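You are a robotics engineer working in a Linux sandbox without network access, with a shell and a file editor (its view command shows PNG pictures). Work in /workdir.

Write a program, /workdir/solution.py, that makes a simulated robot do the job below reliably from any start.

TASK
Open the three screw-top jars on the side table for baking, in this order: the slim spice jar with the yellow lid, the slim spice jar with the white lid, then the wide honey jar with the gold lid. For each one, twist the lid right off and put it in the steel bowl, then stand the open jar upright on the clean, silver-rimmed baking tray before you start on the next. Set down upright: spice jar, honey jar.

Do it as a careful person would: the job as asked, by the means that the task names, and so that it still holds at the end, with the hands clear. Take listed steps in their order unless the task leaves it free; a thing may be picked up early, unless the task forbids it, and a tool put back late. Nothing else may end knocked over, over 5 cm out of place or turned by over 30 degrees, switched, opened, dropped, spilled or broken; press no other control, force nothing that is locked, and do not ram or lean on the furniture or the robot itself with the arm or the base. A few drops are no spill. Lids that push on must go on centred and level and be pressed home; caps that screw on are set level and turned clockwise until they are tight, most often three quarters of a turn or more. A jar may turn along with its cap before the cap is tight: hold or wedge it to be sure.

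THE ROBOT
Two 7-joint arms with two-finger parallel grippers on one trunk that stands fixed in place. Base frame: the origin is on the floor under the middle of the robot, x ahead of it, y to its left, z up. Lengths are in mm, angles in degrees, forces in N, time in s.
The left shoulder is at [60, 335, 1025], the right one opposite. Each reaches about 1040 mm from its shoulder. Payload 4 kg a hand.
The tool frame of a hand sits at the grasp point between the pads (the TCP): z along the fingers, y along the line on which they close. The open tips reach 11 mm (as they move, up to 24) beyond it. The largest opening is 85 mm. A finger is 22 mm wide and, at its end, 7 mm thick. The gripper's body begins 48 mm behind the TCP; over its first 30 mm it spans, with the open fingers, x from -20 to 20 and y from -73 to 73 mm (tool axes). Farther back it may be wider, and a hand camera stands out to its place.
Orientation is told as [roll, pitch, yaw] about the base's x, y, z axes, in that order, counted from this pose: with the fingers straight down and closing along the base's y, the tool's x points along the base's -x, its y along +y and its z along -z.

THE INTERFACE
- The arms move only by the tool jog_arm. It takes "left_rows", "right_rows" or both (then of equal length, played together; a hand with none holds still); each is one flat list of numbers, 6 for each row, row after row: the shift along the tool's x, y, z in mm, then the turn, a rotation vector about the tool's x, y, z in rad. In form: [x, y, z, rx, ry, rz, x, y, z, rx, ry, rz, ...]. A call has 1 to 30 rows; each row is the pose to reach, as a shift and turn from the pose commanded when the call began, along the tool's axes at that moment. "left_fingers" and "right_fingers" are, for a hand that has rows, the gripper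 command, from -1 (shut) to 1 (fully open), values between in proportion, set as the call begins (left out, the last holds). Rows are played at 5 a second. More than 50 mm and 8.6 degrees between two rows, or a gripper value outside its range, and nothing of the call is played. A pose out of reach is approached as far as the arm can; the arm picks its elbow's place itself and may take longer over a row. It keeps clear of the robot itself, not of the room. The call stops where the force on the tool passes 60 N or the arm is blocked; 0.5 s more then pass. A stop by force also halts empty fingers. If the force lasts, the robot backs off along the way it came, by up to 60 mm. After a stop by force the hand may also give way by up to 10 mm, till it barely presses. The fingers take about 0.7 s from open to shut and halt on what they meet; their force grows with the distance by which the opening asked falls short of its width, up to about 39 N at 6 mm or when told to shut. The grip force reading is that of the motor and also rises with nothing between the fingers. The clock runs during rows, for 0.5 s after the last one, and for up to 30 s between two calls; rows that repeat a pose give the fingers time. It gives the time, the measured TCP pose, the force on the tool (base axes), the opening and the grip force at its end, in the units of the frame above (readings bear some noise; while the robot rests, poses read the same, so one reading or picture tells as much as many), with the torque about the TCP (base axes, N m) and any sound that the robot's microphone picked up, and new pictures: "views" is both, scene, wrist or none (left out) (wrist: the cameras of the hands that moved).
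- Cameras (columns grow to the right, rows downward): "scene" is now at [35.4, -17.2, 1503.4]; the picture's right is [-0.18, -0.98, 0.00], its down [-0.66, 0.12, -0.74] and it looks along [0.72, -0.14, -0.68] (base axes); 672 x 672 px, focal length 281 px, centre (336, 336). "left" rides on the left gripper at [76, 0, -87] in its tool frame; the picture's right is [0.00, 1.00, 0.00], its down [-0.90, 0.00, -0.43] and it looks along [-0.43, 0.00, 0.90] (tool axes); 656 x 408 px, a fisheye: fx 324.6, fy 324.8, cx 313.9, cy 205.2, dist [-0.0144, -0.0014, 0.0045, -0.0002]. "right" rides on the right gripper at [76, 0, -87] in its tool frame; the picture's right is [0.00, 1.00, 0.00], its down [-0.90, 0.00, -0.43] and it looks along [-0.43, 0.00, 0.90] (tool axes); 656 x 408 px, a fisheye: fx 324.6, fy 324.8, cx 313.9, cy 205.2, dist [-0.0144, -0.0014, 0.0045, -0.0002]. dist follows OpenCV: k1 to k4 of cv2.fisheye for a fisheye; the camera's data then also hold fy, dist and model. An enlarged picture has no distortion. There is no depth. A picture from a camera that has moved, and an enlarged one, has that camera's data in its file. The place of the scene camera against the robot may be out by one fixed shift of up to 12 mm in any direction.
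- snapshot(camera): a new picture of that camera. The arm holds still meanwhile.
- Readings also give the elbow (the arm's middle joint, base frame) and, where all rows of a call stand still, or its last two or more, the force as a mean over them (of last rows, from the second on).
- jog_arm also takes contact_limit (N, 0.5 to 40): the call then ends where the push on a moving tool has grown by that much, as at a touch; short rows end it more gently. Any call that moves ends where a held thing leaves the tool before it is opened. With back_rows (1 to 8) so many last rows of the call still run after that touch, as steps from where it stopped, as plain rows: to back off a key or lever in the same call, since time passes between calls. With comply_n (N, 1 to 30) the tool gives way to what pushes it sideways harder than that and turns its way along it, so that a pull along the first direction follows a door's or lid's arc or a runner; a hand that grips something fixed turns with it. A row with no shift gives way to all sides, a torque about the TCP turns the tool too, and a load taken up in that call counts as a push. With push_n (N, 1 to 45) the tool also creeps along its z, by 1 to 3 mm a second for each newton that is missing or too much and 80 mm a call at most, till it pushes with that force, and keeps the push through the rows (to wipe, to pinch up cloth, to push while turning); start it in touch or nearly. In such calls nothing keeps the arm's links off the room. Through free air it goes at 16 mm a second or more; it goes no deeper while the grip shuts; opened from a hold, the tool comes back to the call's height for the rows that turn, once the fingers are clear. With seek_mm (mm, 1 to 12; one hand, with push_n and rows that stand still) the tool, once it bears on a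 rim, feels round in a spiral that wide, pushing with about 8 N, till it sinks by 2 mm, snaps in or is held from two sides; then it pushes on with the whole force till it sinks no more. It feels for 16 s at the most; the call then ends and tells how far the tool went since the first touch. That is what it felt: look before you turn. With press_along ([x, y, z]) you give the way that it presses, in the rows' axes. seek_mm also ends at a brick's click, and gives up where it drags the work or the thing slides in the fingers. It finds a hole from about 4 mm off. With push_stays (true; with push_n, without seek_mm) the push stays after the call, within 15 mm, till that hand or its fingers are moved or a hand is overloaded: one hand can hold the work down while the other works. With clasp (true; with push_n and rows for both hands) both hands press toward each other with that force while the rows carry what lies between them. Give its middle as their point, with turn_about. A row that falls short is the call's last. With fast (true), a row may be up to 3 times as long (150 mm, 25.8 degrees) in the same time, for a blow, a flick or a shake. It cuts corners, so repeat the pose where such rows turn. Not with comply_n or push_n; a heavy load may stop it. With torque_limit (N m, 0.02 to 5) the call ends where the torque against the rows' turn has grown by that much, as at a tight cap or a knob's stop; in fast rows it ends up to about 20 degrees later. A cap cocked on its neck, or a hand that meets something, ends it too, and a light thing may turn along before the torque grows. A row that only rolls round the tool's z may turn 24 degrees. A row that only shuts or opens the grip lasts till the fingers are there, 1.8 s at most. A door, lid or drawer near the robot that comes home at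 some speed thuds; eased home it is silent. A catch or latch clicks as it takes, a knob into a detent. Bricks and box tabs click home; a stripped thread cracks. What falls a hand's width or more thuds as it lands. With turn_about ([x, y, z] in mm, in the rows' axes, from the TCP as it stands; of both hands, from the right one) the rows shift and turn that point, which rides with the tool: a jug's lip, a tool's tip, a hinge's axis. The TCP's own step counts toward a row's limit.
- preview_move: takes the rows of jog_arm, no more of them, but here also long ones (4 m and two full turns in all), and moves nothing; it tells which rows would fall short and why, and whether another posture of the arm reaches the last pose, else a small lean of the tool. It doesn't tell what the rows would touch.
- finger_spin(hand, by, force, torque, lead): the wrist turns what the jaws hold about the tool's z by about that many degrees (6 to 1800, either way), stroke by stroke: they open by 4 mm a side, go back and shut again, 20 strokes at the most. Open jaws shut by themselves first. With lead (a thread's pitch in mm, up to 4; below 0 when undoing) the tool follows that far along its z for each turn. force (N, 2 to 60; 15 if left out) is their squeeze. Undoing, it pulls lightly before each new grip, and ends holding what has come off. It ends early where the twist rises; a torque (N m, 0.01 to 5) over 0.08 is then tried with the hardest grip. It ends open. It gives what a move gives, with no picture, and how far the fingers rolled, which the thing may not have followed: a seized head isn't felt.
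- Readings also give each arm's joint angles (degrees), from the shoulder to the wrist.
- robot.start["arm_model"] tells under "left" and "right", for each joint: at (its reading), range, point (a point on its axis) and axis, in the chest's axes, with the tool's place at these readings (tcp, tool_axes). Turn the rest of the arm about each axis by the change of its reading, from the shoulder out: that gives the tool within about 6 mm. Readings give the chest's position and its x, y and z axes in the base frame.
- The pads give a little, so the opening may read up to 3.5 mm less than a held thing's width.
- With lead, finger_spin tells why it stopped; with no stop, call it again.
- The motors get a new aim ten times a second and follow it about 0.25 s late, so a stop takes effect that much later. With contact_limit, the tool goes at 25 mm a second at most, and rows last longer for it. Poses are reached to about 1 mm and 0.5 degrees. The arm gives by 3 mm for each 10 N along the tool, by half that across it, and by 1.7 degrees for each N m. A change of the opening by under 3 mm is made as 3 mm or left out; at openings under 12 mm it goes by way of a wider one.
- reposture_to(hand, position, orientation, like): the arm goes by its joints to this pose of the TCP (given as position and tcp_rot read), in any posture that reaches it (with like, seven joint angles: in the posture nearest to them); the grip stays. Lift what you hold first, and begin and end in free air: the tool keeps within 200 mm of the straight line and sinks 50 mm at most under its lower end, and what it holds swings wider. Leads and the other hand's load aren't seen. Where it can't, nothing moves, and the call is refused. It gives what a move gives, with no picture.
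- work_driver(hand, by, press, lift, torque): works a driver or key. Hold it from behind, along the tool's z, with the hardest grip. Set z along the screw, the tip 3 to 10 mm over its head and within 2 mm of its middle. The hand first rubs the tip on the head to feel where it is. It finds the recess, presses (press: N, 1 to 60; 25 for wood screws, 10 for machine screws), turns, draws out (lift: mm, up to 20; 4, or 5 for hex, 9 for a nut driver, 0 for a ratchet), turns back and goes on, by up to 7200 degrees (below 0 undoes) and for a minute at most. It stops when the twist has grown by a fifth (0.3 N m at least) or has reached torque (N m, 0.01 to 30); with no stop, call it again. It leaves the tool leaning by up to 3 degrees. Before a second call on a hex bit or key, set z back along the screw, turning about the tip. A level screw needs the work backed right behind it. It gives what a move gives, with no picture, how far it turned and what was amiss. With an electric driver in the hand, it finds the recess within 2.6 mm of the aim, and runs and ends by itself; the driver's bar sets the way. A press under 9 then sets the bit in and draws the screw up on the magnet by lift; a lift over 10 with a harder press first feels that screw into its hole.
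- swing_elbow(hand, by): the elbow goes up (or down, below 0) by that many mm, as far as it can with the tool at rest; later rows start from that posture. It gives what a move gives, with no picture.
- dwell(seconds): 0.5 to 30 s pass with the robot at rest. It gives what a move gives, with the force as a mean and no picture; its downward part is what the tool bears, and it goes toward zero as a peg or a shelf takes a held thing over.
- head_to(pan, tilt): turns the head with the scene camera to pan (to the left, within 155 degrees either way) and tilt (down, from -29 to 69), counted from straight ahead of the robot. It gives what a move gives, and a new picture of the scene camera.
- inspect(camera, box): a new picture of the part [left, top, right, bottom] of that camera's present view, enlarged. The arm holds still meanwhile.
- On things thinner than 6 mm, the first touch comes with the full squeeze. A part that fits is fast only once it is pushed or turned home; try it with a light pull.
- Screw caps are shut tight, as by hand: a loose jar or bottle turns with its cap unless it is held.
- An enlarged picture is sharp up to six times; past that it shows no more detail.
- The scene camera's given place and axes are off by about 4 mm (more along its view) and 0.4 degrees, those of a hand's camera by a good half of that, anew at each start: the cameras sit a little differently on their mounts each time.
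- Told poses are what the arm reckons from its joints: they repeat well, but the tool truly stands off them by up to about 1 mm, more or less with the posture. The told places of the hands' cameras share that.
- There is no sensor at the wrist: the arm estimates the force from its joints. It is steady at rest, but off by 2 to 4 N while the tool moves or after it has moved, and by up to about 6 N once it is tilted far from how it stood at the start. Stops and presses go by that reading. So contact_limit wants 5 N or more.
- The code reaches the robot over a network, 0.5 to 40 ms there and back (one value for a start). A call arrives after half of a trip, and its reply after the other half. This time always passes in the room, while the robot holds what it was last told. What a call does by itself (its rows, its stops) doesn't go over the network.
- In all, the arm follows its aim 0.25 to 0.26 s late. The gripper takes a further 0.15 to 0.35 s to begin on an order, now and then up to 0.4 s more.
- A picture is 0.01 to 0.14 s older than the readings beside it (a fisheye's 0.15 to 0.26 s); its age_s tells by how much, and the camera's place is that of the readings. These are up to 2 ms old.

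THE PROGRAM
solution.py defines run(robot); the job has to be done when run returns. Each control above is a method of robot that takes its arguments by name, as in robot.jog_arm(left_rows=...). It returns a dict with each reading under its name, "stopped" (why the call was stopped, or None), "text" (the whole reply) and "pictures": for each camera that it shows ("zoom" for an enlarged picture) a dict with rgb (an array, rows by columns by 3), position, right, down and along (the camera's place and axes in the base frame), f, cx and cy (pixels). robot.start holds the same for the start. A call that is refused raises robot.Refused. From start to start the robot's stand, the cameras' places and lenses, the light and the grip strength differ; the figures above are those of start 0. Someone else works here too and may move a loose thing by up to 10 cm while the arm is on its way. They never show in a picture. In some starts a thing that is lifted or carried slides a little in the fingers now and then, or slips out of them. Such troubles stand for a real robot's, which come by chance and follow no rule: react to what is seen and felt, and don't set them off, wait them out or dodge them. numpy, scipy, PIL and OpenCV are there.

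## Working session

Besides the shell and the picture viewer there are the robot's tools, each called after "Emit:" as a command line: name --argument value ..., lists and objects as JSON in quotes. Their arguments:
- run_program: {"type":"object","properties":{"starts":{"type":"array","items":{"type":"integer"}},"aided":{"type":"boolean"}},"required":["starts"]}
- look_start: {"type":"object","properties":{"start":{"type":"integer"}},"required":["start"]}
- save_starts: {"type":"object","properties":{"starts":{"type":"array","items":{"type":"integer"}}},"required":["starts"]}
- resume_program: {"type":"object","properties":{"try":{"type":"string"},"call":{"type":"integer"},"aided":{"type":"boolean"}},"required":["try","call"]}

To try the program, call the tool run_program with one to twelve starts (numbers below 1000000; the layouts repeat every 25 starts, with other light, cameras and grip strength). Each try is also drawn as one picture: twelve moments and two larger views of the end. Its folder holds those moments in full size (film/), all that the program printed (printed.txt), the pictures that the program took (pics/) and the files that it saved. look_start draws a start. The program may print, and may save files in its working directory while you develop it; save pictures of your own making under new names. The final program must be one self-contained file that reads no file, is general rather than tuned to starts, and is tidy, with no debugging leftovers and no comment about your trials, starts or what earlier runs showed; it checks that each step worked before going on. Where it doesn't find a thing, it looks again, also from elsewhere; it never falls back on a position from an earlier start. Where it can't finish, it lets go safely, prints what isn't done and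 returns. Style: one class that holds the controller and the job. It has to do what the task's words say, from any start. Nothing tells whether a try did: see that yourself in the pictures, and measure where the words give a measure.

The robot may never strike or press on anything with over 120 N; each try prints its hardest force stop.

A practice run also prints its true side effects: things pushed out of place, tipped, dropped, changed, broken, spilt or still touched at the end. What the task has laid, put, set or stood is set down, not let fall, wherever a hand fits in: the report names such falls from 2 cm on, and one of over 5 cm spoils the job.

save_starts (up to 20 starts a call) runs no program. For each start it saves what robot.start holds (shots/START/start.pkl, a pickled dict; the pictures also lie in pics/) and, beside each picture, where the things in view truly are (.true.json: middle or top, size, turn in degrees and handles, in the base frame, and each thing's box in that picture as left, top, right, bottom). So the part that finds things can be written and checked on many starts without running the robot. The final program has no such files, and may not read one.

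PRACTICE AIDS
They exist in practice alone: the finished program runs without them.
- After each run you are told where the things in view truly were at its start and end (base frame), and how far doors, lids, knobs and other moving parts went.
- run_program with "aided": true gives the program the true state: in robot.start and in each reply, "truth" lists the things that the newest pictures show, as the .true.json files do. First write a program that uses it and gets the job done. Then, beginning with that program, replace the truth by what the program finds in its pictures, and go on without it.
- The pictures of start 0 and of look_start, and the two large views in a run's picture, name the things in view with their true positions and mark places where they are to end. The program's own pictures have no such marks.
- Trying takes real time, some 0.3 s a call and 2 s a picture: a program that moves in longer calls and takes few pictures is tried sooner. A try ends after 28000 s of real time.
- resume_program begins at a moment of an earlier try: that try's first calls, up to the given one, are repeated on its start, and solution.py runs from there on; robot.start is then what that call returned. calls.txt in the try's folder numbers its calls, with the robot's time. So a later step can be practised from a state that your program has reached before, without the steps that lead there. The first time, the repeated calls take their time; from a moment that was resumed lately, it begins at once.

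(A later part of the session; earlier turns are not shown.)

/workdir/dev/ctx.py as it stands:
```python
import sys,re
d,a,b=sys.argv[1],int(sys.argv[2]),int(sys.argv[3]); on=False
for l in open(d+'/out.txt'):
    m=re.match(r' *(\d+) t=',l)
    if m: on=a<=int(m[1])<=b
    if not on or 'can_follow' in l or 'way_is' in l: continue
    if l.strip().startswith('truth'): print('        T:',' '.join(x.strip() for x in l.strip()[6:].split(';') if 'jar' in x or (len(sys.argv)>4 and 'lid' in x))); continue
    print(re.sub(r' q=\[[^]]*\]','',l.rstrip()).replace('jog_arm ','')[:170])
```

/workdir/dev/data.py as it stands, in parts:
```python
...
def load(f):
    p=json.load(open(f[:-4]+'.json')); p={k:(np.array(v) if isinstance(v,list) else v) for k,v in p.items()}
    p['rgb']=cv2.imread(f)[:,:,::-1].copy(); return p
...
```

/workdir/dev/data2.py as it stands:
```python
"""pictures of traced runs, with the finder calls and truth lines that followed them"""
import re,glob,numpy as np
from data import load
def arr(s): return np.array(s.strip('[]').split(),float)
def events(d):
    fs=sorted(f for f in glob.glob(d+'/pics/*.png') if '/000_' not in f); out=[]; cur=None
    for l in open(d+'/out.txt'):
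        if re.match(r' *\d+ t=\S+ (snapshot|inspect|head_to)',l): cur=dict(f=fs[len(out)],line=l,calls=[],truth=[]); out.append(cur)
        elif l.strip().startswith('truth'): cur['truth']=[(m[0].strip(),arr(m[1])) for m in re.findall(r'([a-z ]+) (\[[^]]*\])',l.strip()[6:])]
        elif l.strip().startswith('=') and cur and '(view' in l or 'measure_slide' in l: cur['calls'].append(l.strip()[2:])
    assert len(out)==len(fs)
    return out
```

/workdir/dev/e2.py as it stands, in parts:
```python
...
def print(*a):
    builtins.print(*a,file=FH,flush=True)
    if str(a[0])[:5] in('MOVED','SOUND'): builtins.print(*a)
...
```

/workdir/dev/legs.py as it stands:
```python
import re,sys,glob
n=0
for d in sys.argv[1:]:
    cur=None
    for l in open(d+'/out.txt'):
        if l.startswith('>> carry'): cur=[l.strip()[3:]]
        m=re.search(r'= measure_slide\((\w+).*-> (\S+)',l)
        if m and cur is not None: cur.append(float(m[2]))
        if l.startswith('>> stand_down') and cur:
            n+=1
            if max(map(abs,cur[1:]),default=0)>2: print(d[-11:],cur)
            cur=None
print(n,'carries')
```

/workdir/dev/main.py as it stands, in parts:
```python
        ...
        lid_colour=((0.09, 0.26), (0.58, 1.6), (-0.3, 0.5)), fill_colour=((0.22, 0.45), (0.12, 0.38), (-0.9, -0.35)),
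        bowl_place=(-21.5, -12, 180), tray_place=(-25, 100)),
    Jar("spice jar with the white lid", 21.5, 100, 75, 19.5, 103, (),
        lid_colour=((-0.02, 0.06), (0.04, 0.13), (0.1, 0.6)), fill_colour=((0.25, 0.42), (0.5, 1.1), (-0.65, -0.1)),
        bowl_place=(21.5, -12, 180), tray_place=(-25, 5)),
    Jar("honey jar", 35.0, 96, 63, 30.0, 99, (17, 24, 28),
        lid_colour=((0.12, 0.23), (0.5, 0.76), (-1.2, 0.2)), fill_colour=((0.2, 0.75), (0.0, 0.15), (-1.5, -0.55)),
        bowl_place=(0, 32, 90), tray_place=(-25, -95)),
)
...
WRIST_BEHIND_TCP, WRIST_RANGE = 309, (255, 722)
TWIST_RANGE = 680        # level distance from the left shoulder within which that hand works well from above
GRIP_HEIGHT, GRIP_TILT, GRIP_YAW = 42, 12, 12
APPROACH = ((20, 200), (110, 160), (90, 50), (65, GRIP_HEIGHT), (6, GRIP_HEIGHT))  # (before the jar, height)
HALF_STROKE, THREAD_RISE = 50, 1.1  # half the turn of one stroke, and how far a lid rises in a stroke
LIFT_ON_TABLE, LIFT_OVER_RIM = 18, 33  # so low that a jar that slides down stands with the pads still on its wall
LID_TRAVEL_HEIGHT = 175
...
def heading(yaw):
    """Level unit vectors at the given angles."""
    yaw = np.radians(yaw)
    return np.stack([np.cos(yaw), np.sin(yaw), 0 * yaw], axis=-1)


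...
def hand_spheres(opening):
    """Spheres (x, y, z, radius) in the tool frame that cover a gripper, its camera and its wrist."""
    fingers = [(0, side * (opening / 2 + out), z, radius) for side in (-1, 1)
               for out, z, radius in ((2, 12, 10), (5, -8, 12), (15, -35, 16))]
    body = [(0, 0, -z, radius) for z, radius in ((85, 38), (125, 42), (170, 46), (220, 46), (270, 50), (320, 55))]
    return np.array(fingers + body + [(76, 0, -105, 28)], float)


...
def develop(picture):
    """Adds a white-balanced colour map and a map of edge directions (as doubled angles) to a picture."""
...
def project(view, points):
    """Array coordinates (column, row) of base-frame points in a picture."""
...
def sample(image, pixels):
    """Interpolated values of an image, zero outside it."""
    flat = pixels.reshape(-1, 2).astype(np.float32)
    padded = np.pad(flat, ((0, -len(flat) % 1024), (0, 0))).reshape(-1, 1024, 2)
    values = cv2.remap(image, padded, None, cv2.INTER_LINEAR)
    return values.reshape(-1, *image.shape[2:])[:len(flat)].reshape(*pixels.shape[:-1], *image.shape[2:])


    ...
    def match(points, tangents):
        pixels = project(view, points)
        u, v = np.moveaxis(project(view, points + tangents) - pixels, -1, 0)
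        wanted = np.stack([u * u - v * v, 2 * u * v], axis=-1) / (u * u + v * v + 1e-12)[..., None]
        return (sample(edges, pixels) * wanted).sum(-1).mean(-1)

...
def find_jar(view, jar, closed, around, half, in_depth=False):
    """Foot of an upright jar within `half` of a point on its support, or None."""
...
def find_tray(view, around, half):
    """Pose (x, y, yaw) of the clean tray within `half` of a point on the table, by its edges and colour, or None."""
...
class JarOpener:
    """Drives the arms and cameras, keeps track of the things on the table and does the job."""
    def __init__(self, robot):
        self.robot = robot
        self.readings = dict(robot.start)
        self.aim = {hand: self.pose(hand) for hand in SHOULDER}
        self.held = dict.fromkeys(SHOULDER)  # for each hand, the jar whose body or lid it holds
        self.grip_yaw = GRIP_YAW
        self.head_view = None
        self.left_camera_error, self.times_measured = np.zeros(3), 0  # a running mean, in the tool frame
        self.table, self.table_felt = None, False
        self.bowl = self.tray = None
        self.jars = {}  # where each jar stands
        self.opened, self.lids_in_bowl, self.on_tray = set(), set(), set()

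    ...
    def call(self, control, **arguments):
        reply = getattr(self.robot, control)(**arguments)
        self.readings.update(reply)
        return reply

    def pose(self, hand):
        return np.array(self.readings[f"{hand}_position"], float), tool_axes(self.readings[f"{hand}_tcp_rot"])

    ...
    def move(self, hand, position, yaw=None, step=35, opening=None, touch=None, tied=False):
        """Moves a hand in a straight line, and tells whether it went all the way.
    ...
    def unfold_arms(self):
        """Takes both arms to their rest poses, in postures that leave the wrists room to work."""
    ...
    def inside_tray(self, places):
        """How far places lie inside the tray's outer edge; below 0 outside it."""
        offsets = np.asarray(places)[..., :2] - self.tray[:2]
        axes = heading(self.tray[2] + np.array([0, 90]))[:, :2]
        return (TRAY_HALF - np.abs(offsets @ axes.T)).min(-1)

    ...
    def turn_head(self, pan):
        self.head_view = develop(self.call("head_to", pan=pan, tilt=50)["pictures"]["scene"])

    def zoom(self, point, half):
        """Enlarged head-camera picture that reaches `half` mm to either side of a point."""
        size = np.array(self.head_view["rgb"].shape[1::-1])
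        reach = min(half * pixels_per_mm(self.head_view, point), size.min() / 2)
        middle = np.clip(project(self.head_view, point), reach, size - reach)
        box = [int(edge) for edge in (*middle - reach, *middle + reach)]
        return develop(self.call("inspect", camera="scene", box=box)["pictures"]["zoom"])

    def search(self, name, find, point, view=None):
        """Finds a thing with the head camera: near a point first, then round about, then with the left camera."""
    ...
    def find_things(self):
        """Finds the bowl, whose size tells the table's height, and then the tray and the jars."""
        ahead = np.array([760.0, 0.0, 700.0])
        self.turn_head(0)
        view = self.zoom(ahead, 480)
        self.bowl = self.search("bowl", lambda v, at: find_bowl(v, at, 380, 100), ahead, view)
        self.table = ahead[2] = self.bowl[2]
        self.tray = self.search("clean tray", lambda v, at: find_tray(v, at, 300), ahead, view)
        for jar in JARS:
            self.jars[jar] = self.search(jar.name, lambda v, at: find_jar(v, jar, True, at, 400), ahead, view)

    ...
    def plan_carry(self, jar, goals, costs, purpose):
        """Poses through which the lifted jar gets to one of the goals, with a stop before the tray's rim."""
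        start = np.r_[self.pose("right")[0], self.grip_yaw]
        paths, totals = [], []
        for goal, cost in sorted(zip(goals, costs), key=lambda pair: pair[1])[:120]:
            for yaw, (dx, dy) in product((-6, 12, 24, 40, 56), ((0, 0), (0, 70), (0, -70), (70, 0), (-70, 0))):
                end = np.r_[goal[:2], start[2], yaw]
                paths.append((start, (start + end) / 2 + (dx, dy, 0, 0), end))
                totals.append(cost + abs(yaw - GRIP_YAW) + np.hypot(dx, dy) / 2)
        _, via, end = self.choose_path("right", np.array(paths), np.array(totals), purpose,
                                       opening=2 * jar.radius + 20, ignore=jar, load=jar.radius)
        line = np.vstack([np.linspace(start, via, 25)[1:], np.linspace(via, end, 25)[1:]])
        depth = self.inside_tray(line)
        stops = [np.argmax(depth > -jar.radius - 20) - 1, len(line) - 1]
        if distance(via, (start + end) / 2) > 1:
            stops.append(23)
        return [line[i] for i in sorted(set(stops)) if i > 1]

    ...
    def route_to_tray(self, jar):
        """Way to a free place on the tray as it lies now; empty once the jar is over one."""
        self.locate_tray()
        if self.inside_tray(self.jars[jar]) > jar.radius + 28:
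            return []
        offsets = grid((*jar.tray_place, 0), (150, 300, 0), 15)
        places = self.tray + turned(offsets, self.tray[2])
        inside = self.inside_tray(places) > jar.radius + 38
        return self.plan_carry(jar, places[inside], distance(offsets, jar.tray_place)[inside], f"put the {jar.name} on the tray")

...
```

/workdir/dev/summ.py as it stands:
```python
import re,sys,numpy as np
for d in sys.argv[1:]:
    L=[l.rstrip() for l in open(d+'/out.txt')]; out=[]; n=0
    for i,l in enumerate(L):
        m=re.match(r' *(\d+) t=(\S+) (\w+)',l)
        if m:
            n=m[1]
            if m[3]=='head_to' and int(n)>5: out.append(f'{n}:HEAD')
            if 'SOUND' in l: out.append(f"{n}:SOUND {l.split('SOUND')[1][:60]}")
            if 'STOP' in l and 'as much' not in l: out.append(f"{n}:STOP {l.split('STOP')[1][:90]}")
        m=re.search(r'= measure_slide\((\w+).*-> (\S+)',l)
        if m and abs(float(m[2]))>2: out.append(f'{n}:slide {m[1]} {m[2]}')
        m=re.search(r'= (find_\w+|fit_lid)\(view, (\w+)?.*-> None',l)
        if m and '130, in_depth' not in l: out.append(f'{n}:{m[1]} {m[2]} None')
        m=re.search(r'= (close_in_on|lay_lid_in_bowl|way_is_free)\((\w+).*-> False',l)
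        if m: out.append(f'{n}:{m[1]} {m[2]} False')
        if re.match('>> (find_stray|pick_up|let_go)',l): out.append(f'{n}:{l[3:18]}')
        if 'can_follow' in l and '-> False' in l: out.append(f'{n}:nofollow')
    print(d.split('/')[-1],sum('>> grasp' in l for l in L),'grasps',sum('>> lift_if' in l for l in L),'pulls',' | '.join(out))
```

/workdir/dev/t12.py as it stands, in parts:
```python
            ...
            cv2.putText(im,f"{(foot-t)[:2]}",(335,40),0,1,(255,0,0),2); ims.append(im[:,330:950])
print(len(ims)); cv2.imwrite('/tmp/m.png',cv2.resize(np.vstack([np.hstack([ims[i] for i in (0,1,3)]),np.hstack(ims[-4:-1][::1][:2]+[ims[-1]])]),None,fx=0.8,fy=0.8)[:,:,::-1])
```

Emit:
run_program --starts '[39,37,6,27,10]' --aided true

```text
start 39: the program ran to its end; ended at 317 s after 211 calls; force stops 0; side effects: none; picture: runs/016_start39/film.png
truly, at the start (base frame, mm): spice jar middle [620.0, 50.0, 740.0], turned 180.0 degrees; baking tray top [900.0, 0.0, 694.0], turned -90.0 degrees; spice jar middle [620.0, -80.0, 740.0], turned 180.0 degrees; honey jar middle [620.0, -210.0, 738.0], turned 180.0 degrees; lid middle [620.0, -210.0, 782.0], turned 180.0 degrees; lid middle [620.0, -80.0, 784.0], turned 180.0 degrees; lid middle [620.0, 50.0, 784.0], turned 180.0 degrees; steel bowl middle [620.0, 230.0, 720.0], turned 180.0 degrees
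truly, at the end (base frame, mm): spice jar middle [883.0, 101.0, 744.0], turned 178.0 degrees; baking tray top [899.0, 0.0, 694.0], turned -90.0 degrees; spice jar middle [887.0, 6.0, 744.0], turned 179.0 degrees; honey jar middle [886.0, -95.0, 742.0], turned -154.0 degrees; lid middle [623.0, 260.0, 719.0], turned -11.0 degrees; steel bowl middle [621.0, 228.0, 720.0], turned 179.0 degrees; lid middle [601.0, 218.0, 706.0], turned 56.0 degrees; lid middle [642.0, 216.0, 706.0], turned 56.0 degrees; floured tray middle [897.0, -564.0, 707.0], turned 180.0 degrees; cooling rack middle [820.0, 500.0, 699.0], turned -92.0 degrees
truly, parts that move: right low cupboard door turns from 0 (shut) to 108 (open) degrees: 0 at the start, 0 to 0 on the way, 0 at the end
All jars stand open on the tray, their lids lie in the bowl.

start 37: the program ran to its end; ended at 315 s after 211 calls; force stops 0; side effects: none; picture: runs/016_start37/film.png
truly, at the start (base frame, mm): spice jar middle [670.0, 50.0, 740.0], turned 180.0 degrees; baking tray top [950.0, 0.0, 694.0], turned -90.0 degrees; spice jar middle [670.0, -80.0, 740.0], turned 180.0 degrees; honey jar middle [670.0, -210.0, 738.0], turned 180.0 degrees; lid middle [670.0, -210.0, 782.0], turned 180.0 degrees; lid middle [670.0, -80.0, 784.0], turned 180.0 degrees; lid middle [670.0, 50.0, 784.0], turned 180.0 degrees; steel bowl middle [670.0, 230.0, 720.0], turned 180.0 degrees
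truly, at the end (base frame, mm): spice jar middle [936.0, 102.0, 744.0], turned 180.0 degrees; baking tray top [950.0, 0.0, 694.0], turned -90.0 degrees; spice jar middle [950.0, 9.0, 744.0], turned 178.0 degrees; honey jar middle [949.0, -92.0, 742.0], turned 178.0 degrees; lid middle [672.0, 264.0, 709.0], turned -35.0 degrees; steel bowl middle [669.0, 235.0, 720.0], turned 179.0 degrees; lid middle [645.0, 223.0, 706.0], turned 55.0 degrees; lid middle [694.0, 220.0, 706.0], turned 57.0 degrees; floured tray middle [947.0, -564.0, 707.0], turned 180.0 degrees; cooling rack middle [870.0, 500.0, 699.0], turned -92.0 degrees
truly, parts that move: right low cupboard door turns from 0 (shut) to 108 (open) degrees: 0 at the start, 0 to 0 on the way, 0 at the end
All jars stand open on the tray, their lids lie in the bowl.

start 6: the program ran to its end; ended at 332 s after 225 calls; force stops 0; side effects: none; picture: runs/016_start6/film.png
truly, at the start (base frame, mm): spice jar middle [670.0, 50.0, 740.0], turned 180.0 degrees; baking tray top [950.0, 0.0, 694.0], turned -90.0 degrees; spice jar middle [670.0, -80.0, 740.0], turned 180.0 degrees; honey jar middle [670.0, -210.0, 738.0], turned 180.0 degrees; lid middle [670.0, 50.0, 784.0], turned 180.0 degrees; lid middle [670.0, -210.0, 782.0], turned 180.0 degrees; lid middle [670.0, -80.0, 784.0], turned 180.0 degrees; steel bowl middle [670.0, 230.0, 720.0], turned 180.0 degrees
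truly, at the end (base frame, mm): spice jar middle [921.0, 95.0, 744.0], turned 179.0 degrees; baking tray top [949.0, 0.0, 694.0], turned -90.0 degrees; spice jar middle [924.0, 5.0, 744.0], turned 177.0 degrees; honey jar middle [921.0, -111.0, 742.0], turned -165.0 degrees; lid middle [670.0, 260.0, 719.0], turned -15.0 degrees; steel bowl middle [671.0, 229.0, 720.0], turned 180.0 degrees; lid middle [651.0, 219.0, 706.0], turned 57.0 degrees; lid middle [691.0, 217.0, 706.0], turned 52.0 degrees; floured tray middle [947.0, -564.0, 707.0], turned -180.0 degrees; cooling rack middle [870.0, 500.0, 699.0], turned -92.0 degrees
truly, parts that move: right low cupboard door turns from 0 (shut) to 108 (open) degrees: 0 at the start, 0 to 0 on the way, 0 at the end
All jars stand open on the tray, their lids lie in the bowl.

start 27: the program ran to its end; ended at 355 s after 235 calls; force stops 0; side effects: none; picture: runs/016_start27/film.png
truly, at the start (base frame, mm): spice jar middle [620.0, 50.0, 740.0], turned 180.0 degrees; baking tray top [900.0, 0.0, 694.0], turned -90.0 degrees; spice jar middle [620.0, -80.0, 740.0], turned 180.0 degrees; honey jar middle [620.0, -210.0, 738.0], turned 180.0 degrees; lid middle [620.0, -210.0, 782.0], turned 180.0 degrees; lid middle [620.0, 50.0, 784.0], turned 180.0 degrees; steel bowl middle [620.0, 230.0, 720.0], turned 180.0 degrees; lid middle [620.0, -80.0, 784.0], turned 180.0 degrees
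truly, at the end (base frame, mm): spice jar middle [885.0, 103.0, 744.0], turned 179.0 degrees; baking tray top [900.0, 0.0, 694.0], turned -90.0 degrees; spice jar middle [884.0, 7.0, 744.0], turned 178.0 degrees; honey jar middle [883.0, -92.0, 742.0], turned -153.0 degrees; lid middle [618.0, 260.0, 718.0], turned -11.0 degrees; steel bowl middle [619.0, 229.0, 720.0], turned -179.0 degrees; lid middle [595.0, 217.0, 706.0], turned 58.0 degrees; lid middle [637.0, 216.0, 706.0], turned 58.0 degrees; floured tray middle [897.0, -564.0, 707.0], turned -180.0 degrees; cooling rack middle [820.0, 500.0, 699.0], turned -92.0 degrees
truly, parts that move: right low cupboard door turns from 0 (shut) to 108 (open) degrees: 0 at the start, 0 to 0 on the way, 0 at the end
All jars stand open on the tray, their lids lie in the bowl.

start 10: the program ran to its end; ended at 304 s after 202 calls; force stops 0; side effects: none; picture: runs/016_start10/film.png
truly, at the start (base frame, mm): spice jar middle [620.0, 100.0, 740.0], turned 180.0 degrees; baking tray top [900.0, 50.0, 694.0], turned -90.0 degrees; spice jar middle [620.0, -30.0, 740.0], turned 180.0 degrees; honey jar middle [620.0, -160.0, 738.0], turned 180.0 degrees; lid middle [620.0, -160.0, 782.0], turned 180.0 degrees; lid middle [620.0, 100.0, 784.0], turned 180.0 degrees; steel bowl middle [620.0, 280.0, 720.0], turned 180.0 degrees; lid middle [620.0, -30.0, 784.0], turned 180.0 degrees
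truly, at the end (base frame, mm): spice jar middle [877.0, 138.0, 744.0], turned 178.0 degrees; baking tray top [900.0, 50.0, 694.0], turned -90.0 degrees; spice jar middle [877.0, 28.0, 744.0], turned 178.0 degrees; honey jar middle [847.0, -73.0, 742.0], turned -160.0 degrees; lid middle [618.0, 309.0, 718.0], turned -15.0 degrees; steel bowl middle [619.0, 279.0, 720.0], turned -179.0 degrees; lid middle [597.0, 266.0, 706.0], turned 57.0 degrees; lid middle [640.0, 266.0, 706.0], turned 57.0 degrees; floured tray middle [897.0, -514.0, 707.0], turned -180.0 degrees; cooling rack middle [820.0, 550.0, 699.0], turned -92.0 degrees
truly, parts that move: right low cupboard door turns from 0 (shut) to 108 (open) degrees: 0 at the start, 0 to 0 on the way, 0 at the end
All jars stand open on the tray, their lids lie in the bowl.
```

```bash
cd /workdir; python3 dev/summ.py runs/016*; python3 dev/legs.py runs/016*; for s in 39 6; do echo == $s; awk '/^ *[0-9]+ t=/{n=$1} /truth/{ if (match($0,/baking tray \[[^]]*694[^]]*\]/)) {t=substr($0,RSTART,RLENGTH); if (t!=p) print n, t; p=t}}' runs/016_start$s/out.txt; done; python3 dev/ctx.py runs/016_start39 49 66
```

```text
016_start10 3 grasps 3 pulls 167:find_bowl None None | 185:slide honey 3.0
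016_start27 4 grasps 3 pulls 119:slide white 7.0 | 213:slide honey 5.0 | 215:slide honey 6.0
016_start37 3 grasps 3 pulls 121:slide white 4.0 | 123:slide white 4.0 | 174:find_bowl None None
016_start39 3 grasps 3 pulls 
016_start6 4 grasps 3 pulls 79:slide white 3.0 | 205:slide honey 4.0
016_start10 ['carry(honey, 33, fn)', 1.0, 2.0, 3.0]
016_start27 ['carry(white, 33, fn)', 7.0]
016_start27 ['carry(honey, 33, fn)', 0.0, 5.0, 6.0]
016_start37 ['carry(white, 33, fn)', 0.0, 4.0, 4.0]
/016_start6 ['carry(white, 18, fn)', 1.0, 3.0]
/016_start6 ['carry(honey, 33, fn)', 0.0, -1.0, 4.0]
25 carries
== 39
3 baking tray [900.   0. 694.]
64 baking tray [899.   0. 694.]
== 6
3 baking tray [950.   0. 694.]
64 baking tray [949.   0. 694.]
 49 t=91.9 snapshot right
        T: spice jar [620.  50. 740.] 0 spice jar [620. -80. 740.] 0 honey jar [ 620. -210.  738.] 0
 50 t=93.5 right p=[622.8, 50.3, 763.9] r=[0.4, 77.9, -167.7] F=[3.6, 0.9, -6.3] w=41.6
 51 t=93.5 snapshot right
        T: spice jar [620.  50. 773.] 0 spice jar [620. -80. 740.] 0 honey jar [ 620. -210.  738.] 0
     = measure_slide(yellow, view, [618.4  50.5 690. ], view, [618.6  50.4 722.9]) -> 0.0 0.0s
 52 t=93.5 inspect scene
        T: spice jar [620.  50. 773.] 0 spice jar [620. -80. 740.] 0 honey jar [ 620. -210.  738.] 0
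     = find_tray(view, [902.5  -1.  690. ], 140) -> [912.5   0.5   0.2] 0.7s
     = choose_path(right, arr(3000, 3, 4), arr(3000,), put the spice jar with the yellow lid on the tray, opening=63.0, ignore=yellow, load=21.5) -> [[622.8  50.3 763.9  
 53 t=96.5 right p=[738.8, 71.5, 764.0] r=[0.4, 77.9, -167.7] F=[2.9, 0.5, -2.4] w=41.6
 54 t=96.5 snapshot right
        T: spice jar [736.  71. 773.] 0 spice jar [620. -80. 740.] 0 honey jar [ 620. -210.  738.] 0
     = measure_slide(yellow, view, [618.4  50.5 690. ], view, [734.6  71.6 723. ]) -> 0.0 0.0s
 55 t=98.7 right p=[885.9, 101.6, 765.1] r=[-1.7, 78.2, -169.4] F=[3.9, 1.3, -4.9] w=41.6
 56 t=98.7 snapshot right
        T: spice jar [883. 101. 775.] 0 spice jar [620. -80. 740.] 0 honey jar [ 620. -210.  738.] 0
     = measure_slide(yellow, view, [618.4  50.5 690. ], view, [881.8 102.1 724. ]) -> 0.0 0.0s
 57 t=98.7 inspect scene
        T: spice jar [883. 101. 775.] 0 spice jar [620. -80. 740.] 0 honey jar [ 620. -210.  738.] 0
     = find_tray(view, [912.5   0.5 690. ], 140) -> [912.5   0.5   0.2] 0.9s
>> stand_down(yellow)
 58 t=101.0 dwell
 59 t=103.4 right p=[886.7, 101.5, 737.0] r=[-1.9, 78.0, -169.6] F=[3.0, -0.2, -3.2] w=41.6 STOP stopped in row 10 (right hand): the force on the tool changed by as much 
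     = carry(yellow, 33, fn) -> True 2.6s
>> withdraw(yellow)
 60 t=104.7 right p=[886.5, 101.7, 737.3] r=[-1.6, 78.1, -169.3] F=[2.1, -0.1, -1.9] w=67.5
 61 t=106.2 right p=[817.8, 87.1, 755.6] r=[-1.2, 78.1, -169.2] F=[3.1, 1.7, -3.0] w=67.5
 62 t=107.6 right p=[788.0, 81.0, 856.1] r=[-1.4, 78.2, -169.3] F=[2.4, -1.3, -3.4] w=67.5
 63 t=110.3 right p=[680.4, -340.6, 900.6] r=[1.0, 78.0, -149.0] F=[3.1, -0.9, -1.1] w=67.5
>> survey()
 64 t=110.3 inspect scene
        T: spice jar [883. 101. 744.] 0 spice jar [620. -80. 740.] 0 honey jar [ 620. -210.  738.] 0
     = find_bowl(view, [620.8 230.6 690. ], 150) -> [628.5 231.9 690. ] 0.3s
     = find_tray(view, [912.5   0.5 690. ], 140) -> [912.    0.5   0.2] 0.4s
     = find_jar(view, yellow, False, [881.8 102.1 694. ], 150) -> [896.5 103.8 694. ] 0.2s
     = find_jar(view, white, True, [624.9 -82.5 690. ], 150) -> [630.6 -81.1 690. ] 0.3s
     = find_jar(view, honey, True, [ 632.3 -222.6  690. ], 150) -> [ 632.2 -213.1  690. ] 0.4s
>> grasp(white)
     = choose_path(right, arr(16, 5, 4), [30 24 18 12  6  0  6 12 18 24 30 36 42 48 54 60], grip the spice jar with the white lid, opening=67.0, ignore=white) -> arr(5, 4
>> close_in_on(white)
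 65 t=114.1 right p=[611.0, -84.5, 890.2] r=[0.3, 77.7, -167.5] F=[3.0, 0.8, -2.3] w=67.5
 66 t=115.4 right p=[522.7, -103.8, 850.6] r=[-1.7, 78.2, -169.7] F=[3.1, 0.9, -0.2] w=67.5
```

```bash
cd /workdir; cat > dev/sd.py <<'E'
import re,sys,numpy as np
for d in sys.argv[1:]:
    L=open(d+'/out.txt').read().split('\n'); out=[]; p=None; T=None; trays=set()
    for i,l in enumerate(L):
        m=re.match(r' *(\d+) t=\S+ jog_arm right p=(\[.*?\])',l)
        if m: p=np.array(eval(m[2]))
        if l.strip().startswith('truth'):
            T=[(m[0].strip(),np.array(m[1].strip('[]').split(),float)) for m in re.findall(r'([a-z ]+) (\[[^]]*\])',l.strip()[6:])]
            trays|={tuple(q[:2]) for n,q in T if n=='baking tray'}
        if l.startswith('>> stand_down') and p[0]>800:
            n,q=min([(n,q) for n,q in T if 'jar' in n],key=lambda a:np.linalg.norm(a[1]-p)); rest=744 if n[0]=='s' else 742
            z=eval(re.search(r'p=(\[.*?\])',L[i+2])[1])[2]; tx=max(t[0] for t in trays)
            out.append(f"{n[0]} stop z {z} ({z-(p[2]-(q[2]-rest)):+.1f}) rim {p[0]-tx+135:.0f}")
    print(d[-11:],len(trays),' | '.join(out))
E
python3 dev/sd.py runs/014* runs/016*
```

```text
014_start20 1 s stop z 741.6 (+1.4) rim 105 | s stop z 741.5 (+2.5) rim 105 | h stop z 743.4 (+0.2) rim 106
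014_start24 1 s stop z 739.7 (+0.3) rim 110 | s stop z 740.1 (-0.1) rim 109 | h stop z 739.7 (+1.0) rim 108
014_start25 1 s stop z 739.9 (+0.2) rim 114 | s stop z 748.1 (+5.6) rim 113 | h stop z 740.0 (-0.3) rim 115
014_start31 1 s stop z 740.4 (+0.6) rim 126 | s stop z 739.7 (+0.2) rim 126 | h stop z 740.1 (-0.1) rim 127
014_start32 1 s stop z 736.1 (-0.2) rim 133 | s stop z 739.9 (+0.4) rim 134 | h stop z 740.2 (+0.1) rim 133
014_start33 1 s stop z 742.1 (+0.1) rim 113 | s stop z 740.4 (+0.7) rim 114 | h stop z 741.1 (-0.2) rim 115
014_start34 1 s stop z 741.5 (+0.7) rim 100 | s stop z 741.7 (+2.8) rim 99 | h stop z 742.3 (+2.7) rim 100
014_start35 1 s stop z 739.0 (+0.0) rim 107 | s stop z 740.3 (+0.2) rim 106 | h stop z 739.1 (-0.4) rim 108
014_start36 1 s stop z 739.6 (-0.1) rim 122 | s stop z 739.5 (-0.3) rim 124 | h stop z 739.3 (+0.2) rim 125
014_start37 1 s stop z 741.3 (-0.1) rim 121 | s stop z 739.9 (+0.0) rim 136 | h stop z 739.2 (-0.4) rim 136
014_start38 1 s stop z 742.7 (+0.1) rim 102 | s stop z 741.2 (+2.0) rim 102 | h stop z 741.4 (+2.0) rim 102
014_start39 1 
016_start10 1 s stop z 738.5 (+1.8) rim 113 | s stop z 737.8 (+2.9) rim 113 | h stop z 736.7 (+0.6) rim 85
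016_start27 1 s stop z 740.0 (-0.2) rim 118 | s stop z 738.6 (+2.9) rim 117 | h stop z 738.5 (+1.2) rim 117
016_start37 1 s stop z 737.0 (+0.3) rim 123 | s stop z 738.4 (+0.2) rim 136 | h stop z 735.6 (+0.4) rim 135
016_start39 2 s stop z 737.0 (+2.9) rim 121 | s stop z 735.9 (+0.4) rim 122 | h stop z 736.6 (+0.5) rim 123
/016_start6 2 s stop z 738.9 (+6.3) rim 111 | s stop z 738.2 (+2.7) rim 111 | h stop z 738.4 (+0.7) rim 112
```

```bash
cd /workdir; cp dev/main.py solution.py; cat >> solution.py <<'E'

import pickle
def run(robot):
    j=JarOpener(robot); j.unfold_arms()
    j.move('left',[560,100,1150],0); j.turn_head(10); j.head_view=develop(j.call('head_to',pan=10,tilt=25)['pictures']['scene'])
    out=[]
    for yaw in (12,102):
        j.move('left',[560,100,1150],yaw)
        v=j.zoom(np.array([560,100,1300.]),230); out.append(({k:v[k] for k in v if k not in('colour','edges')},j.pose('left')))
    pickle.dump(out,open('hand.pkl','wb'))
E
```

```text
(no output)
```

Emit:
run_program --starts '[0]' --aided true

```text
start 0: the program ran to its end; ended at 25 s after 9 calls; force stops 0; side effects: none; picture: runs/017_start0/film.png
truly, at the start (base frame, mm): spice jar middle [670.0, 50.0, 740.0], turned 180.0 degrees; baking tray top [950.0, 0.0, 694.0], turned -90.0 degrees; spice jar middle [670.0, -80.0, 740.0], turned 180.0 degrees; honey jar middle [670.0, -210.0, 738.0], turned 180.0 degrees; lid middle [670.0, 50.0, 784.0], turned 180.0 degrees; lid middle [670.0, -210.0, 782.0], turned 180.0 degrees; steel bowl middle [670.0, 230.0, 720.0], turned 180.0 degrees; lid middle [670.0, -80.0, 784.0], turned 180.0 degrees
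truly, at the end (base frame, mm): spice jar middle [670.0, 50.0, 740.0], turned 180.0 degrees; baking tray top [950.0, 0.0, 694.0], turned -90.0 degrees; spice jar middle [670.0, -80.0, 740.0], turned 180.0 degrees; honey jar middle [670.0, -210.0, 738.0], turned 180.0 degrees; lid middle [670.0, -210.0, 782.0], turned 180.0 degrees; lid middle [670.0, -80.0, 784.0], turned 180.0 degrees; lid middle [670.0, 50.0, 784.0], turned 180.0 degrees; floured tray middle [947.0, -564.0, 707.0], turned 180.0 degrees
```

```bash
cd /workdir; python3 - <<'E'
import sys; sys.path.insert(0,'dev')
from main import *
import pickle,cv2
tiles=[]
for (v,(p,A)),ax in zip(pickle.load(open('runs/017_start0/hand.pkl','rb')),(1,0)):
    g=np.stack(np.meshgrid(np.arange(-130,130,0.5),np.arange(-380,40,0.5)),-1)
    P=p+g[...,:1]*A[:,ax]+g[...,1:]*A[:,2]
    im=sample(v['rgb'],project(v,P)).copy()
    for h in range(-360,40,20):
        y=int((h+380)/0.5); cv2.line(im,(0,y),(20,y),(255,0,0),1); cv2.putText(im,str(h),(22,y+4),0,0.4,(255,0,0))
    for x in range(-120,130,20):
        c=int((x+130)/0.5); cv2.putText(im,str(x),(c-10,835),0,0.35,(255,0,0))
        for h in range(-360,40,20): cv2.circle(im,(c,int((h+380)/0.5)),1,(0,255,0),-1)
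    tiles.append(im)
cv2.imwrite('/tmp/m.png',np.hstack(tiles)[...,::-1])
E
```

```text
(no output)
```

View /tmp/m.png

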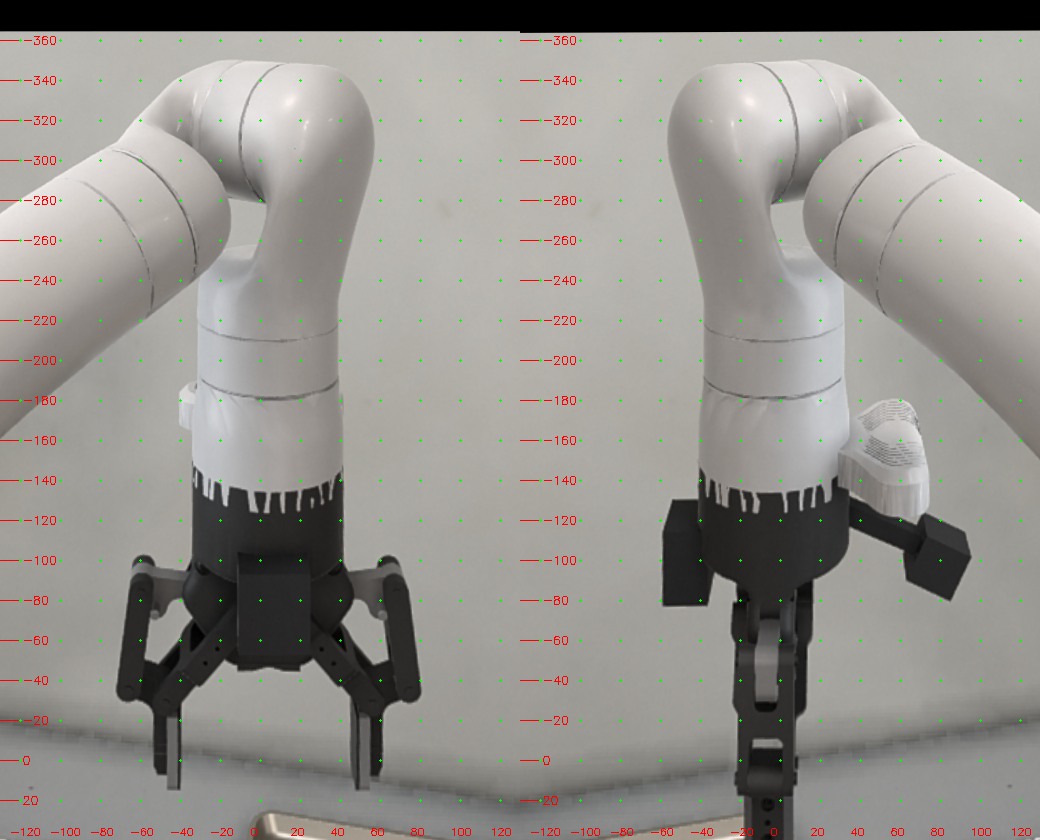

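```bash
cd /workdir/dev; cat > t14.py <<'E'
"""tray from the right hand's pictures during carries, against the head camera"""
from data2 import *
from main import *
import sys
np.set_printoptions(precision=1,suppress=True,linewidth=200)
for d in sorted(sum((glob.glob(f'/workdir/runs/{p}_*') for p in sys.argv[2:]),[]))[int(sys.argv[1])::2]:
    ev=events(d); T=[p for n,p in ev[1]['truth'] if n=='baking tray'][0]; head=None; out=[]; seen=0
    for e in ev:
        for c in e['calls']:
            if c.startswith('find_tray') and 'None' not in c: head=arr(c.split('-> ')[1].split(']')[0]+']'); z=arr(re.search(r'\[[^]]*\]',c)[0])[2]
            if c.startswith('measure_slide'):
                foot=arr(re.findall(r'\[[^]]*\]',c)[1])
                if foot[2]-z<25: continue
                r=find_tray(develop(load(e['f'])),np.r_[head[:2],z],140)
                out.append(f"{foot[0]-T[0]+135:.0f}:{None if r is None else (r-(*T[:2],0)).round().astype(int)}")
    print(d[-7:],'head',(head-(*T[:2],0)).round(),' '.join(out),flush=True)
E
python3 t14.py 0 014 016 >/tmp/a0 2>&1 & python3 t14.py 1 014 016 >/tmp/a1 2>&1; wait; cat /tmp/a0 /tmp/a1
```

```text
start20 head [-4. -4.  0.] -145:[ 2 -4  0] -47:[ 2  2 -1] 104:None -165:[ 5 -2  0] -47:[ 0 -2 -1] 105:None -183:[11 -2  0] -63:[2 0 0] 104:None
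start25 head [ 3. -3.  0.] -145:[-12  -2   2] -36:None -34:None 114:None -176:[  1 -82  -1] -36:None 115:None -179:None -51:None 115:None
start32 head [23. -1.  0.] -144:None -16:[-3 -1  0] 133:None -144:[-6 -2  0] -18:[-6 -2  0] 132:None -170:None -32:None 132:None
start34 head [-10.   0.   0.] -145:[11  2 -2] -46:[-2  2  0] 102:None -180:[  4 -83   0] -50:None 102:None -182:None -64:None 102:None
start36 head [13. -2.  1.] -146:[-6  0  1] -29:None 121:None -175:[6 2 0] -25:None 124:None -177:None -47:None 122:None
start38 head [-8. -3.  0.] -144:[ 6 -4  0] -46:[ 0 -6  0] 102:None -144:[ 2 -4 -1] -46:[-2 -4  0] 103:None -179:[ 4 -4  0] -62:[-4 -2  0] 101:None
start10 head [  4. -12.  -0.] -145:[-12  -5   1] -38:[ 1 -2 -2] 111:None -144:[ 4 -2  0] -37:None 113:None -180:[ 4 -2  0] -55:[-1 -2  0] 81:None
start37 head [26.  3. -0.] -19:None 120:None -173:[ -6 -75  -1] -19:None 135:None -170:None -32:None 131:None
_start6 head [ 0. -3.  0.] -144:[-4  0  1] -44:[-4  0  0] 109:None -178:None -40:None 109:None -178:None -58:None 108:None
start24 head [-0. -6.  0.] -146:[0 0 0] -46:[-2  0  0] 106:None -164:[-4  2  0] -46:[-4  0  0] 107:None -181:[-2  2  1] -61:[-2  4  0] 105:None
start31 head [15. -7.  0.] -145:[-34 -12  -2] -25:[-5  2  0] 127:None -175:[ -2 -79   1] -23:None 128:None -174:None -35:None 128:None
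start33 head [3. 6. 0.] -145:[5 4 0] -38:None 111:None -177:[12  3 -1] -38:None 112:None -179:None -52:None 111:None
start35 head [-2. -2. -0.] -145:[-3 -4 -1] -45:[-1 -4  0] 107:None -145:[ 2 -1  0] -44:[-2 -4  2] 107:None -180:[ 3 -1 -1] -60:[0 0 0] 109:None
start37 head [26.  3. -0.] -145:[-46 -10   0] -17:None 120:None -174:[  2 -78  -1] -14:None 136:None -172:None -33:None 133:None
start39 head [ 4. -0.  0.] 
start27 head [7. 2. 0.] -30:None 119:None -176:[7 2 0] -177:[7 1 0] -35:None 117:None -177:None -47:None 118:None
start39 head [12.  0.  0.] -30:[-2  0  0] 117:None -175:[-3  2  1] -33:None 121:None -177:None -47:[-3  4  0] 120:None
```

```bash
cd /workdir/dev; cat > t15.py <<'E'
from data2 import *
import sys
np.set_printoptions(precision=1,suppress=True,linewidth=200)
R=[]
for d in sorted(sum((glob.glob(f'/workdir/runs/{p}_*') for p in ('010','011','014','016')),[])):
    ev=events(d); e=ev[1]; T=[p for n,p in e['truth'] if n=='baking tray'][0]; Y=max([p for n,p in e['truth'] if n=='spice jar'],key=lambda p:p[1])
    res=lambda c:arr(c.split('-> ')[1].split(']')[0]+']')
    t=[res(c) for c in e['calls'] if c.startswith('find_tray')][0]; y=[res(c) for c in e['calls'] if c.startswith('find_jar(view, yellow')][0]
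    late=[res(c) for e in ev for c in e['calls'] if c.startswith('find_tray') and 'None' not in c][-1]
    R.append(np.r_[y[2]-690,(y-Y)[:2],(t-T)[:2],(t-T-y+Y)[:2],(late-T)[:2]]); print(d[-11:],R[-1])
R=np.array(R); print('dz, jar xy, tray xy, tray-jar xy, late tray xy'); print(R.min(0),R.max(0),R.mean(0),R.std(0),sep='\n')
E
python3 t15.py
```

```text
/010_start1 [ 4.9 -1.4 -1.9 -5.5 -4.  -4.1 -2.1  2.5 -2.5]
010_start10 [  4.2   0.7  -9.6  -1.5 -14.   -2.2  -4.4   2.  -12. ]
/010_start5 [-2.4 -0.3 -3.5 -6.  -8.  -5.7 -4.5 -8.  -8. ]
/010_start6 [-1.3  5.1 -0.9  1.5 -2.  -3.6 -1.1  1.5 -3. ]
011_start19 [ 8.3 -2.  -3.  -2.  -2.5  0.   0.5  9.  -2.5]
011_start20 [ 2.2 -3.9 -3.  -8.  -4.5 -4.1 -1.5 -4.5 -4. ]
011_start21 [ 7.7  4.  -6.1  5.  -7.   1.  -0.9 16.5 -6.5]
011_start22 [ 2.9  0.   4.9 -5.5  3.5 -5.5 -1.4 -2.   4.5]
011_start23 [ 4.3  4.8 -4.8  2.  -7.5 -2.8 -2.7  8.5 -6. ]
011_start24 [-1.   3.7 -3.8  0.5 -5.5 -3.2 -1.7  0.5 -6. ]
011_start25 [ 3.2  0.9 -2.2 -2.  -3.  -2.9 -0.8  4.  -2.5]
011_start26 [  0.6  -8.1  -5.7 -13.  -11.   -4.9  -5.3 -12.  -11. ]
011_start27 [ 9.2 -4.   2.3 -5.5  0.5 -1.5 -1.8  6.5  2. ]
011_start28 [-0.4 -0.1 -4.3 -6.  -6.5 -5.9 -2.2 -5.5 -6.5]
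011_start29 [10.7  0.8 -4.9 -1.  -6.  -1.8 -1.1 14.  -5. ]
011_start30 [ 8.4 -4.8  3.4 -9.   3.  -4.2 -0.4  4.5  4.5]
014_start20 [ 2.2 -3.9 -3.  -8.  -4.5 -4.1 -1.5 -3.5 -3.5]
014_start24 [-1.   3.6 -3.4  0.  -5.5 -3.6 -2.1 -0.5 -6. ]
014_start25 [ 4.6 -0.6 -2.5 -3.  -3.  -2.4 -0.5  3.  -3. ]
014_start31 [11.7  2.1 -5.3 -0.5 -8.  -2.6 -2.7 15.  -7. ]
014_start32 [17.   2.6 -1.3  3.  -4.5  0.4 -3.2 23.  -1. ]
014_start33 [ 1.8  3.4  4.7 -0.5  5.  -3.9  0.3  3.   5.5]
014_start34 [ -3.9  -1.2   1.4  -5.5   0.5  -4.3  -0.9 -10.    0. ]
014_start35 [ 1.6 -2.2  0.  -5.5 -2.5 -3.3 -2.5 -2.5 -1.5]
014_start36 [ 4.9  5.8 -2.2  6.  -2.   0.2  0.2 13.  -1.5]
014_start37 [16.2  5.6  3.4  5.   1.  -0.6 -2.4 25.5  3. ]
014_start38 [-4.5  1.4  0.3 -4.  -2.  -5.4 -2.3 -7.5 -3. ]
014_start39 [ 7.2  4.  -0.1  3.5 -0.5 -0.5 -0.4  3.5 -0.5]
016_start10 [  4.1   0.7  -9.6  -1.5 -13.5  -2.2  -3.9   4.  -12. ]
016_start27 [ 9.2 -4.   2.3 -5.5  0.5 -1.5 -1.8  7.   2. ]
016_start37 [14.7  7.2  3.7  6.5  1.  -0.7 -2.7 25.5  3. ]
016_start39 [ 8.6  2.8 -0.3  2.5 -1.  -0.3 -0.7 12.   0.5]
/016_start6 [-1.3  5.1 -0.8  2.  -1.5 -3.1 -0.7  0.5 -3. ]
dz, jar xy, tray xy, tray-jar xy, late tray xy
[ -4.5  -8.1  -9.6 -13.  -14.   -5.9  -5.3 -12.  -12. ]
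[17.   7.2  4.9  6.5  5.   1.   0.5 25.5  5.5]
[ 4.7  0.8 -1.7 -1.9 -3.5 -2.7 -1.8  4.5 -2.8]
[5.5 3.6 3.6 4.7 4.4 1.9 1.4 9.4 4.5]
```

```bash
cd /workdir; python3 - <<'E'
p='dev/main.py'; s=open(p).read()
def rep(a,b):
    global s
    assert s.count(a)==1,(s.count(a),a); s=s.replace(a,b)
rep("GRIP_HEIGHT, GRIP_TILT, GRIP_YAW = 42, 12, 12","GRIP_HEIGHT, GRIP_TILT, GRIP_YAW = 44, 12, 12")
rep("LIFT_OVER_RIM = 18, 33","LIFT_OVER_RIM = 18, 32")
rep("tray_place=(-25, 100)","tray_place=(-66, 100)")
rep("tray_place=(-25, 5)","tray_place=(-66, 5)")
rep("tray_place=(-25, -95)","tray_place=(-62, -100)")
rep("TWIST_RANGE = 680 ","BLOCK_BEHIND_TCP = 114   # level distance to the block under the right hand, which would rest on the tray's rim\nTWIST_RANGE = 680 ")
rep("[(76, 0, -105, 28)]","[(76, 0, -105, 28), (55, 0, -150, 30), (-32, 0, -105, 28)]")
rep("""        self.head_view = None
""","""        self.head_view, self.table_seen = None, None  # the table's height as the head camera has it
""")
rep("""        return develop(self.call("inspect", camera="scene", box=box)["pictures"]["zoom"])
""","""        view = develop(self.call("inspect", camera="scene", box=box)["pictures"]["zoom"])
        if self.table:
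            view["position"][2] += self.table - self.table_seen
        return view
""")
rep("self.table = ahead[2] = self.bowl[2]","self.table = self.table_seen = ahead[2] = self.bowl[2]")
rep("""                totals.append(cost + abs(yaw - GRIP_YAW) + np.hypot(dx, dy) / 2)
""","""                on_rim = abs(self.inside_tray(end[:3] - BLOCK_BEHIND_TCP * heading(yaw))) < 32
                totals.append(cost + abs(yaw - GRIP_YAW) + np.hypot(dx, dy) / 2 + 150 * on_rim)
""")
rep("if self.inside_tray(self.jars[jar]) > jar.radius + 28:","if self.inside_tray(self.jars[jar]) > jar.radius + 25:")
rep("inside = self.inside_tray(places) > jar.radius + 38","inside = self.inside_tray(places) > jar.radius + 33")
open(p,'w').write(s)
E
cat dev/main.py dev/trace.py > solution.py
```

```text
(no output)
```

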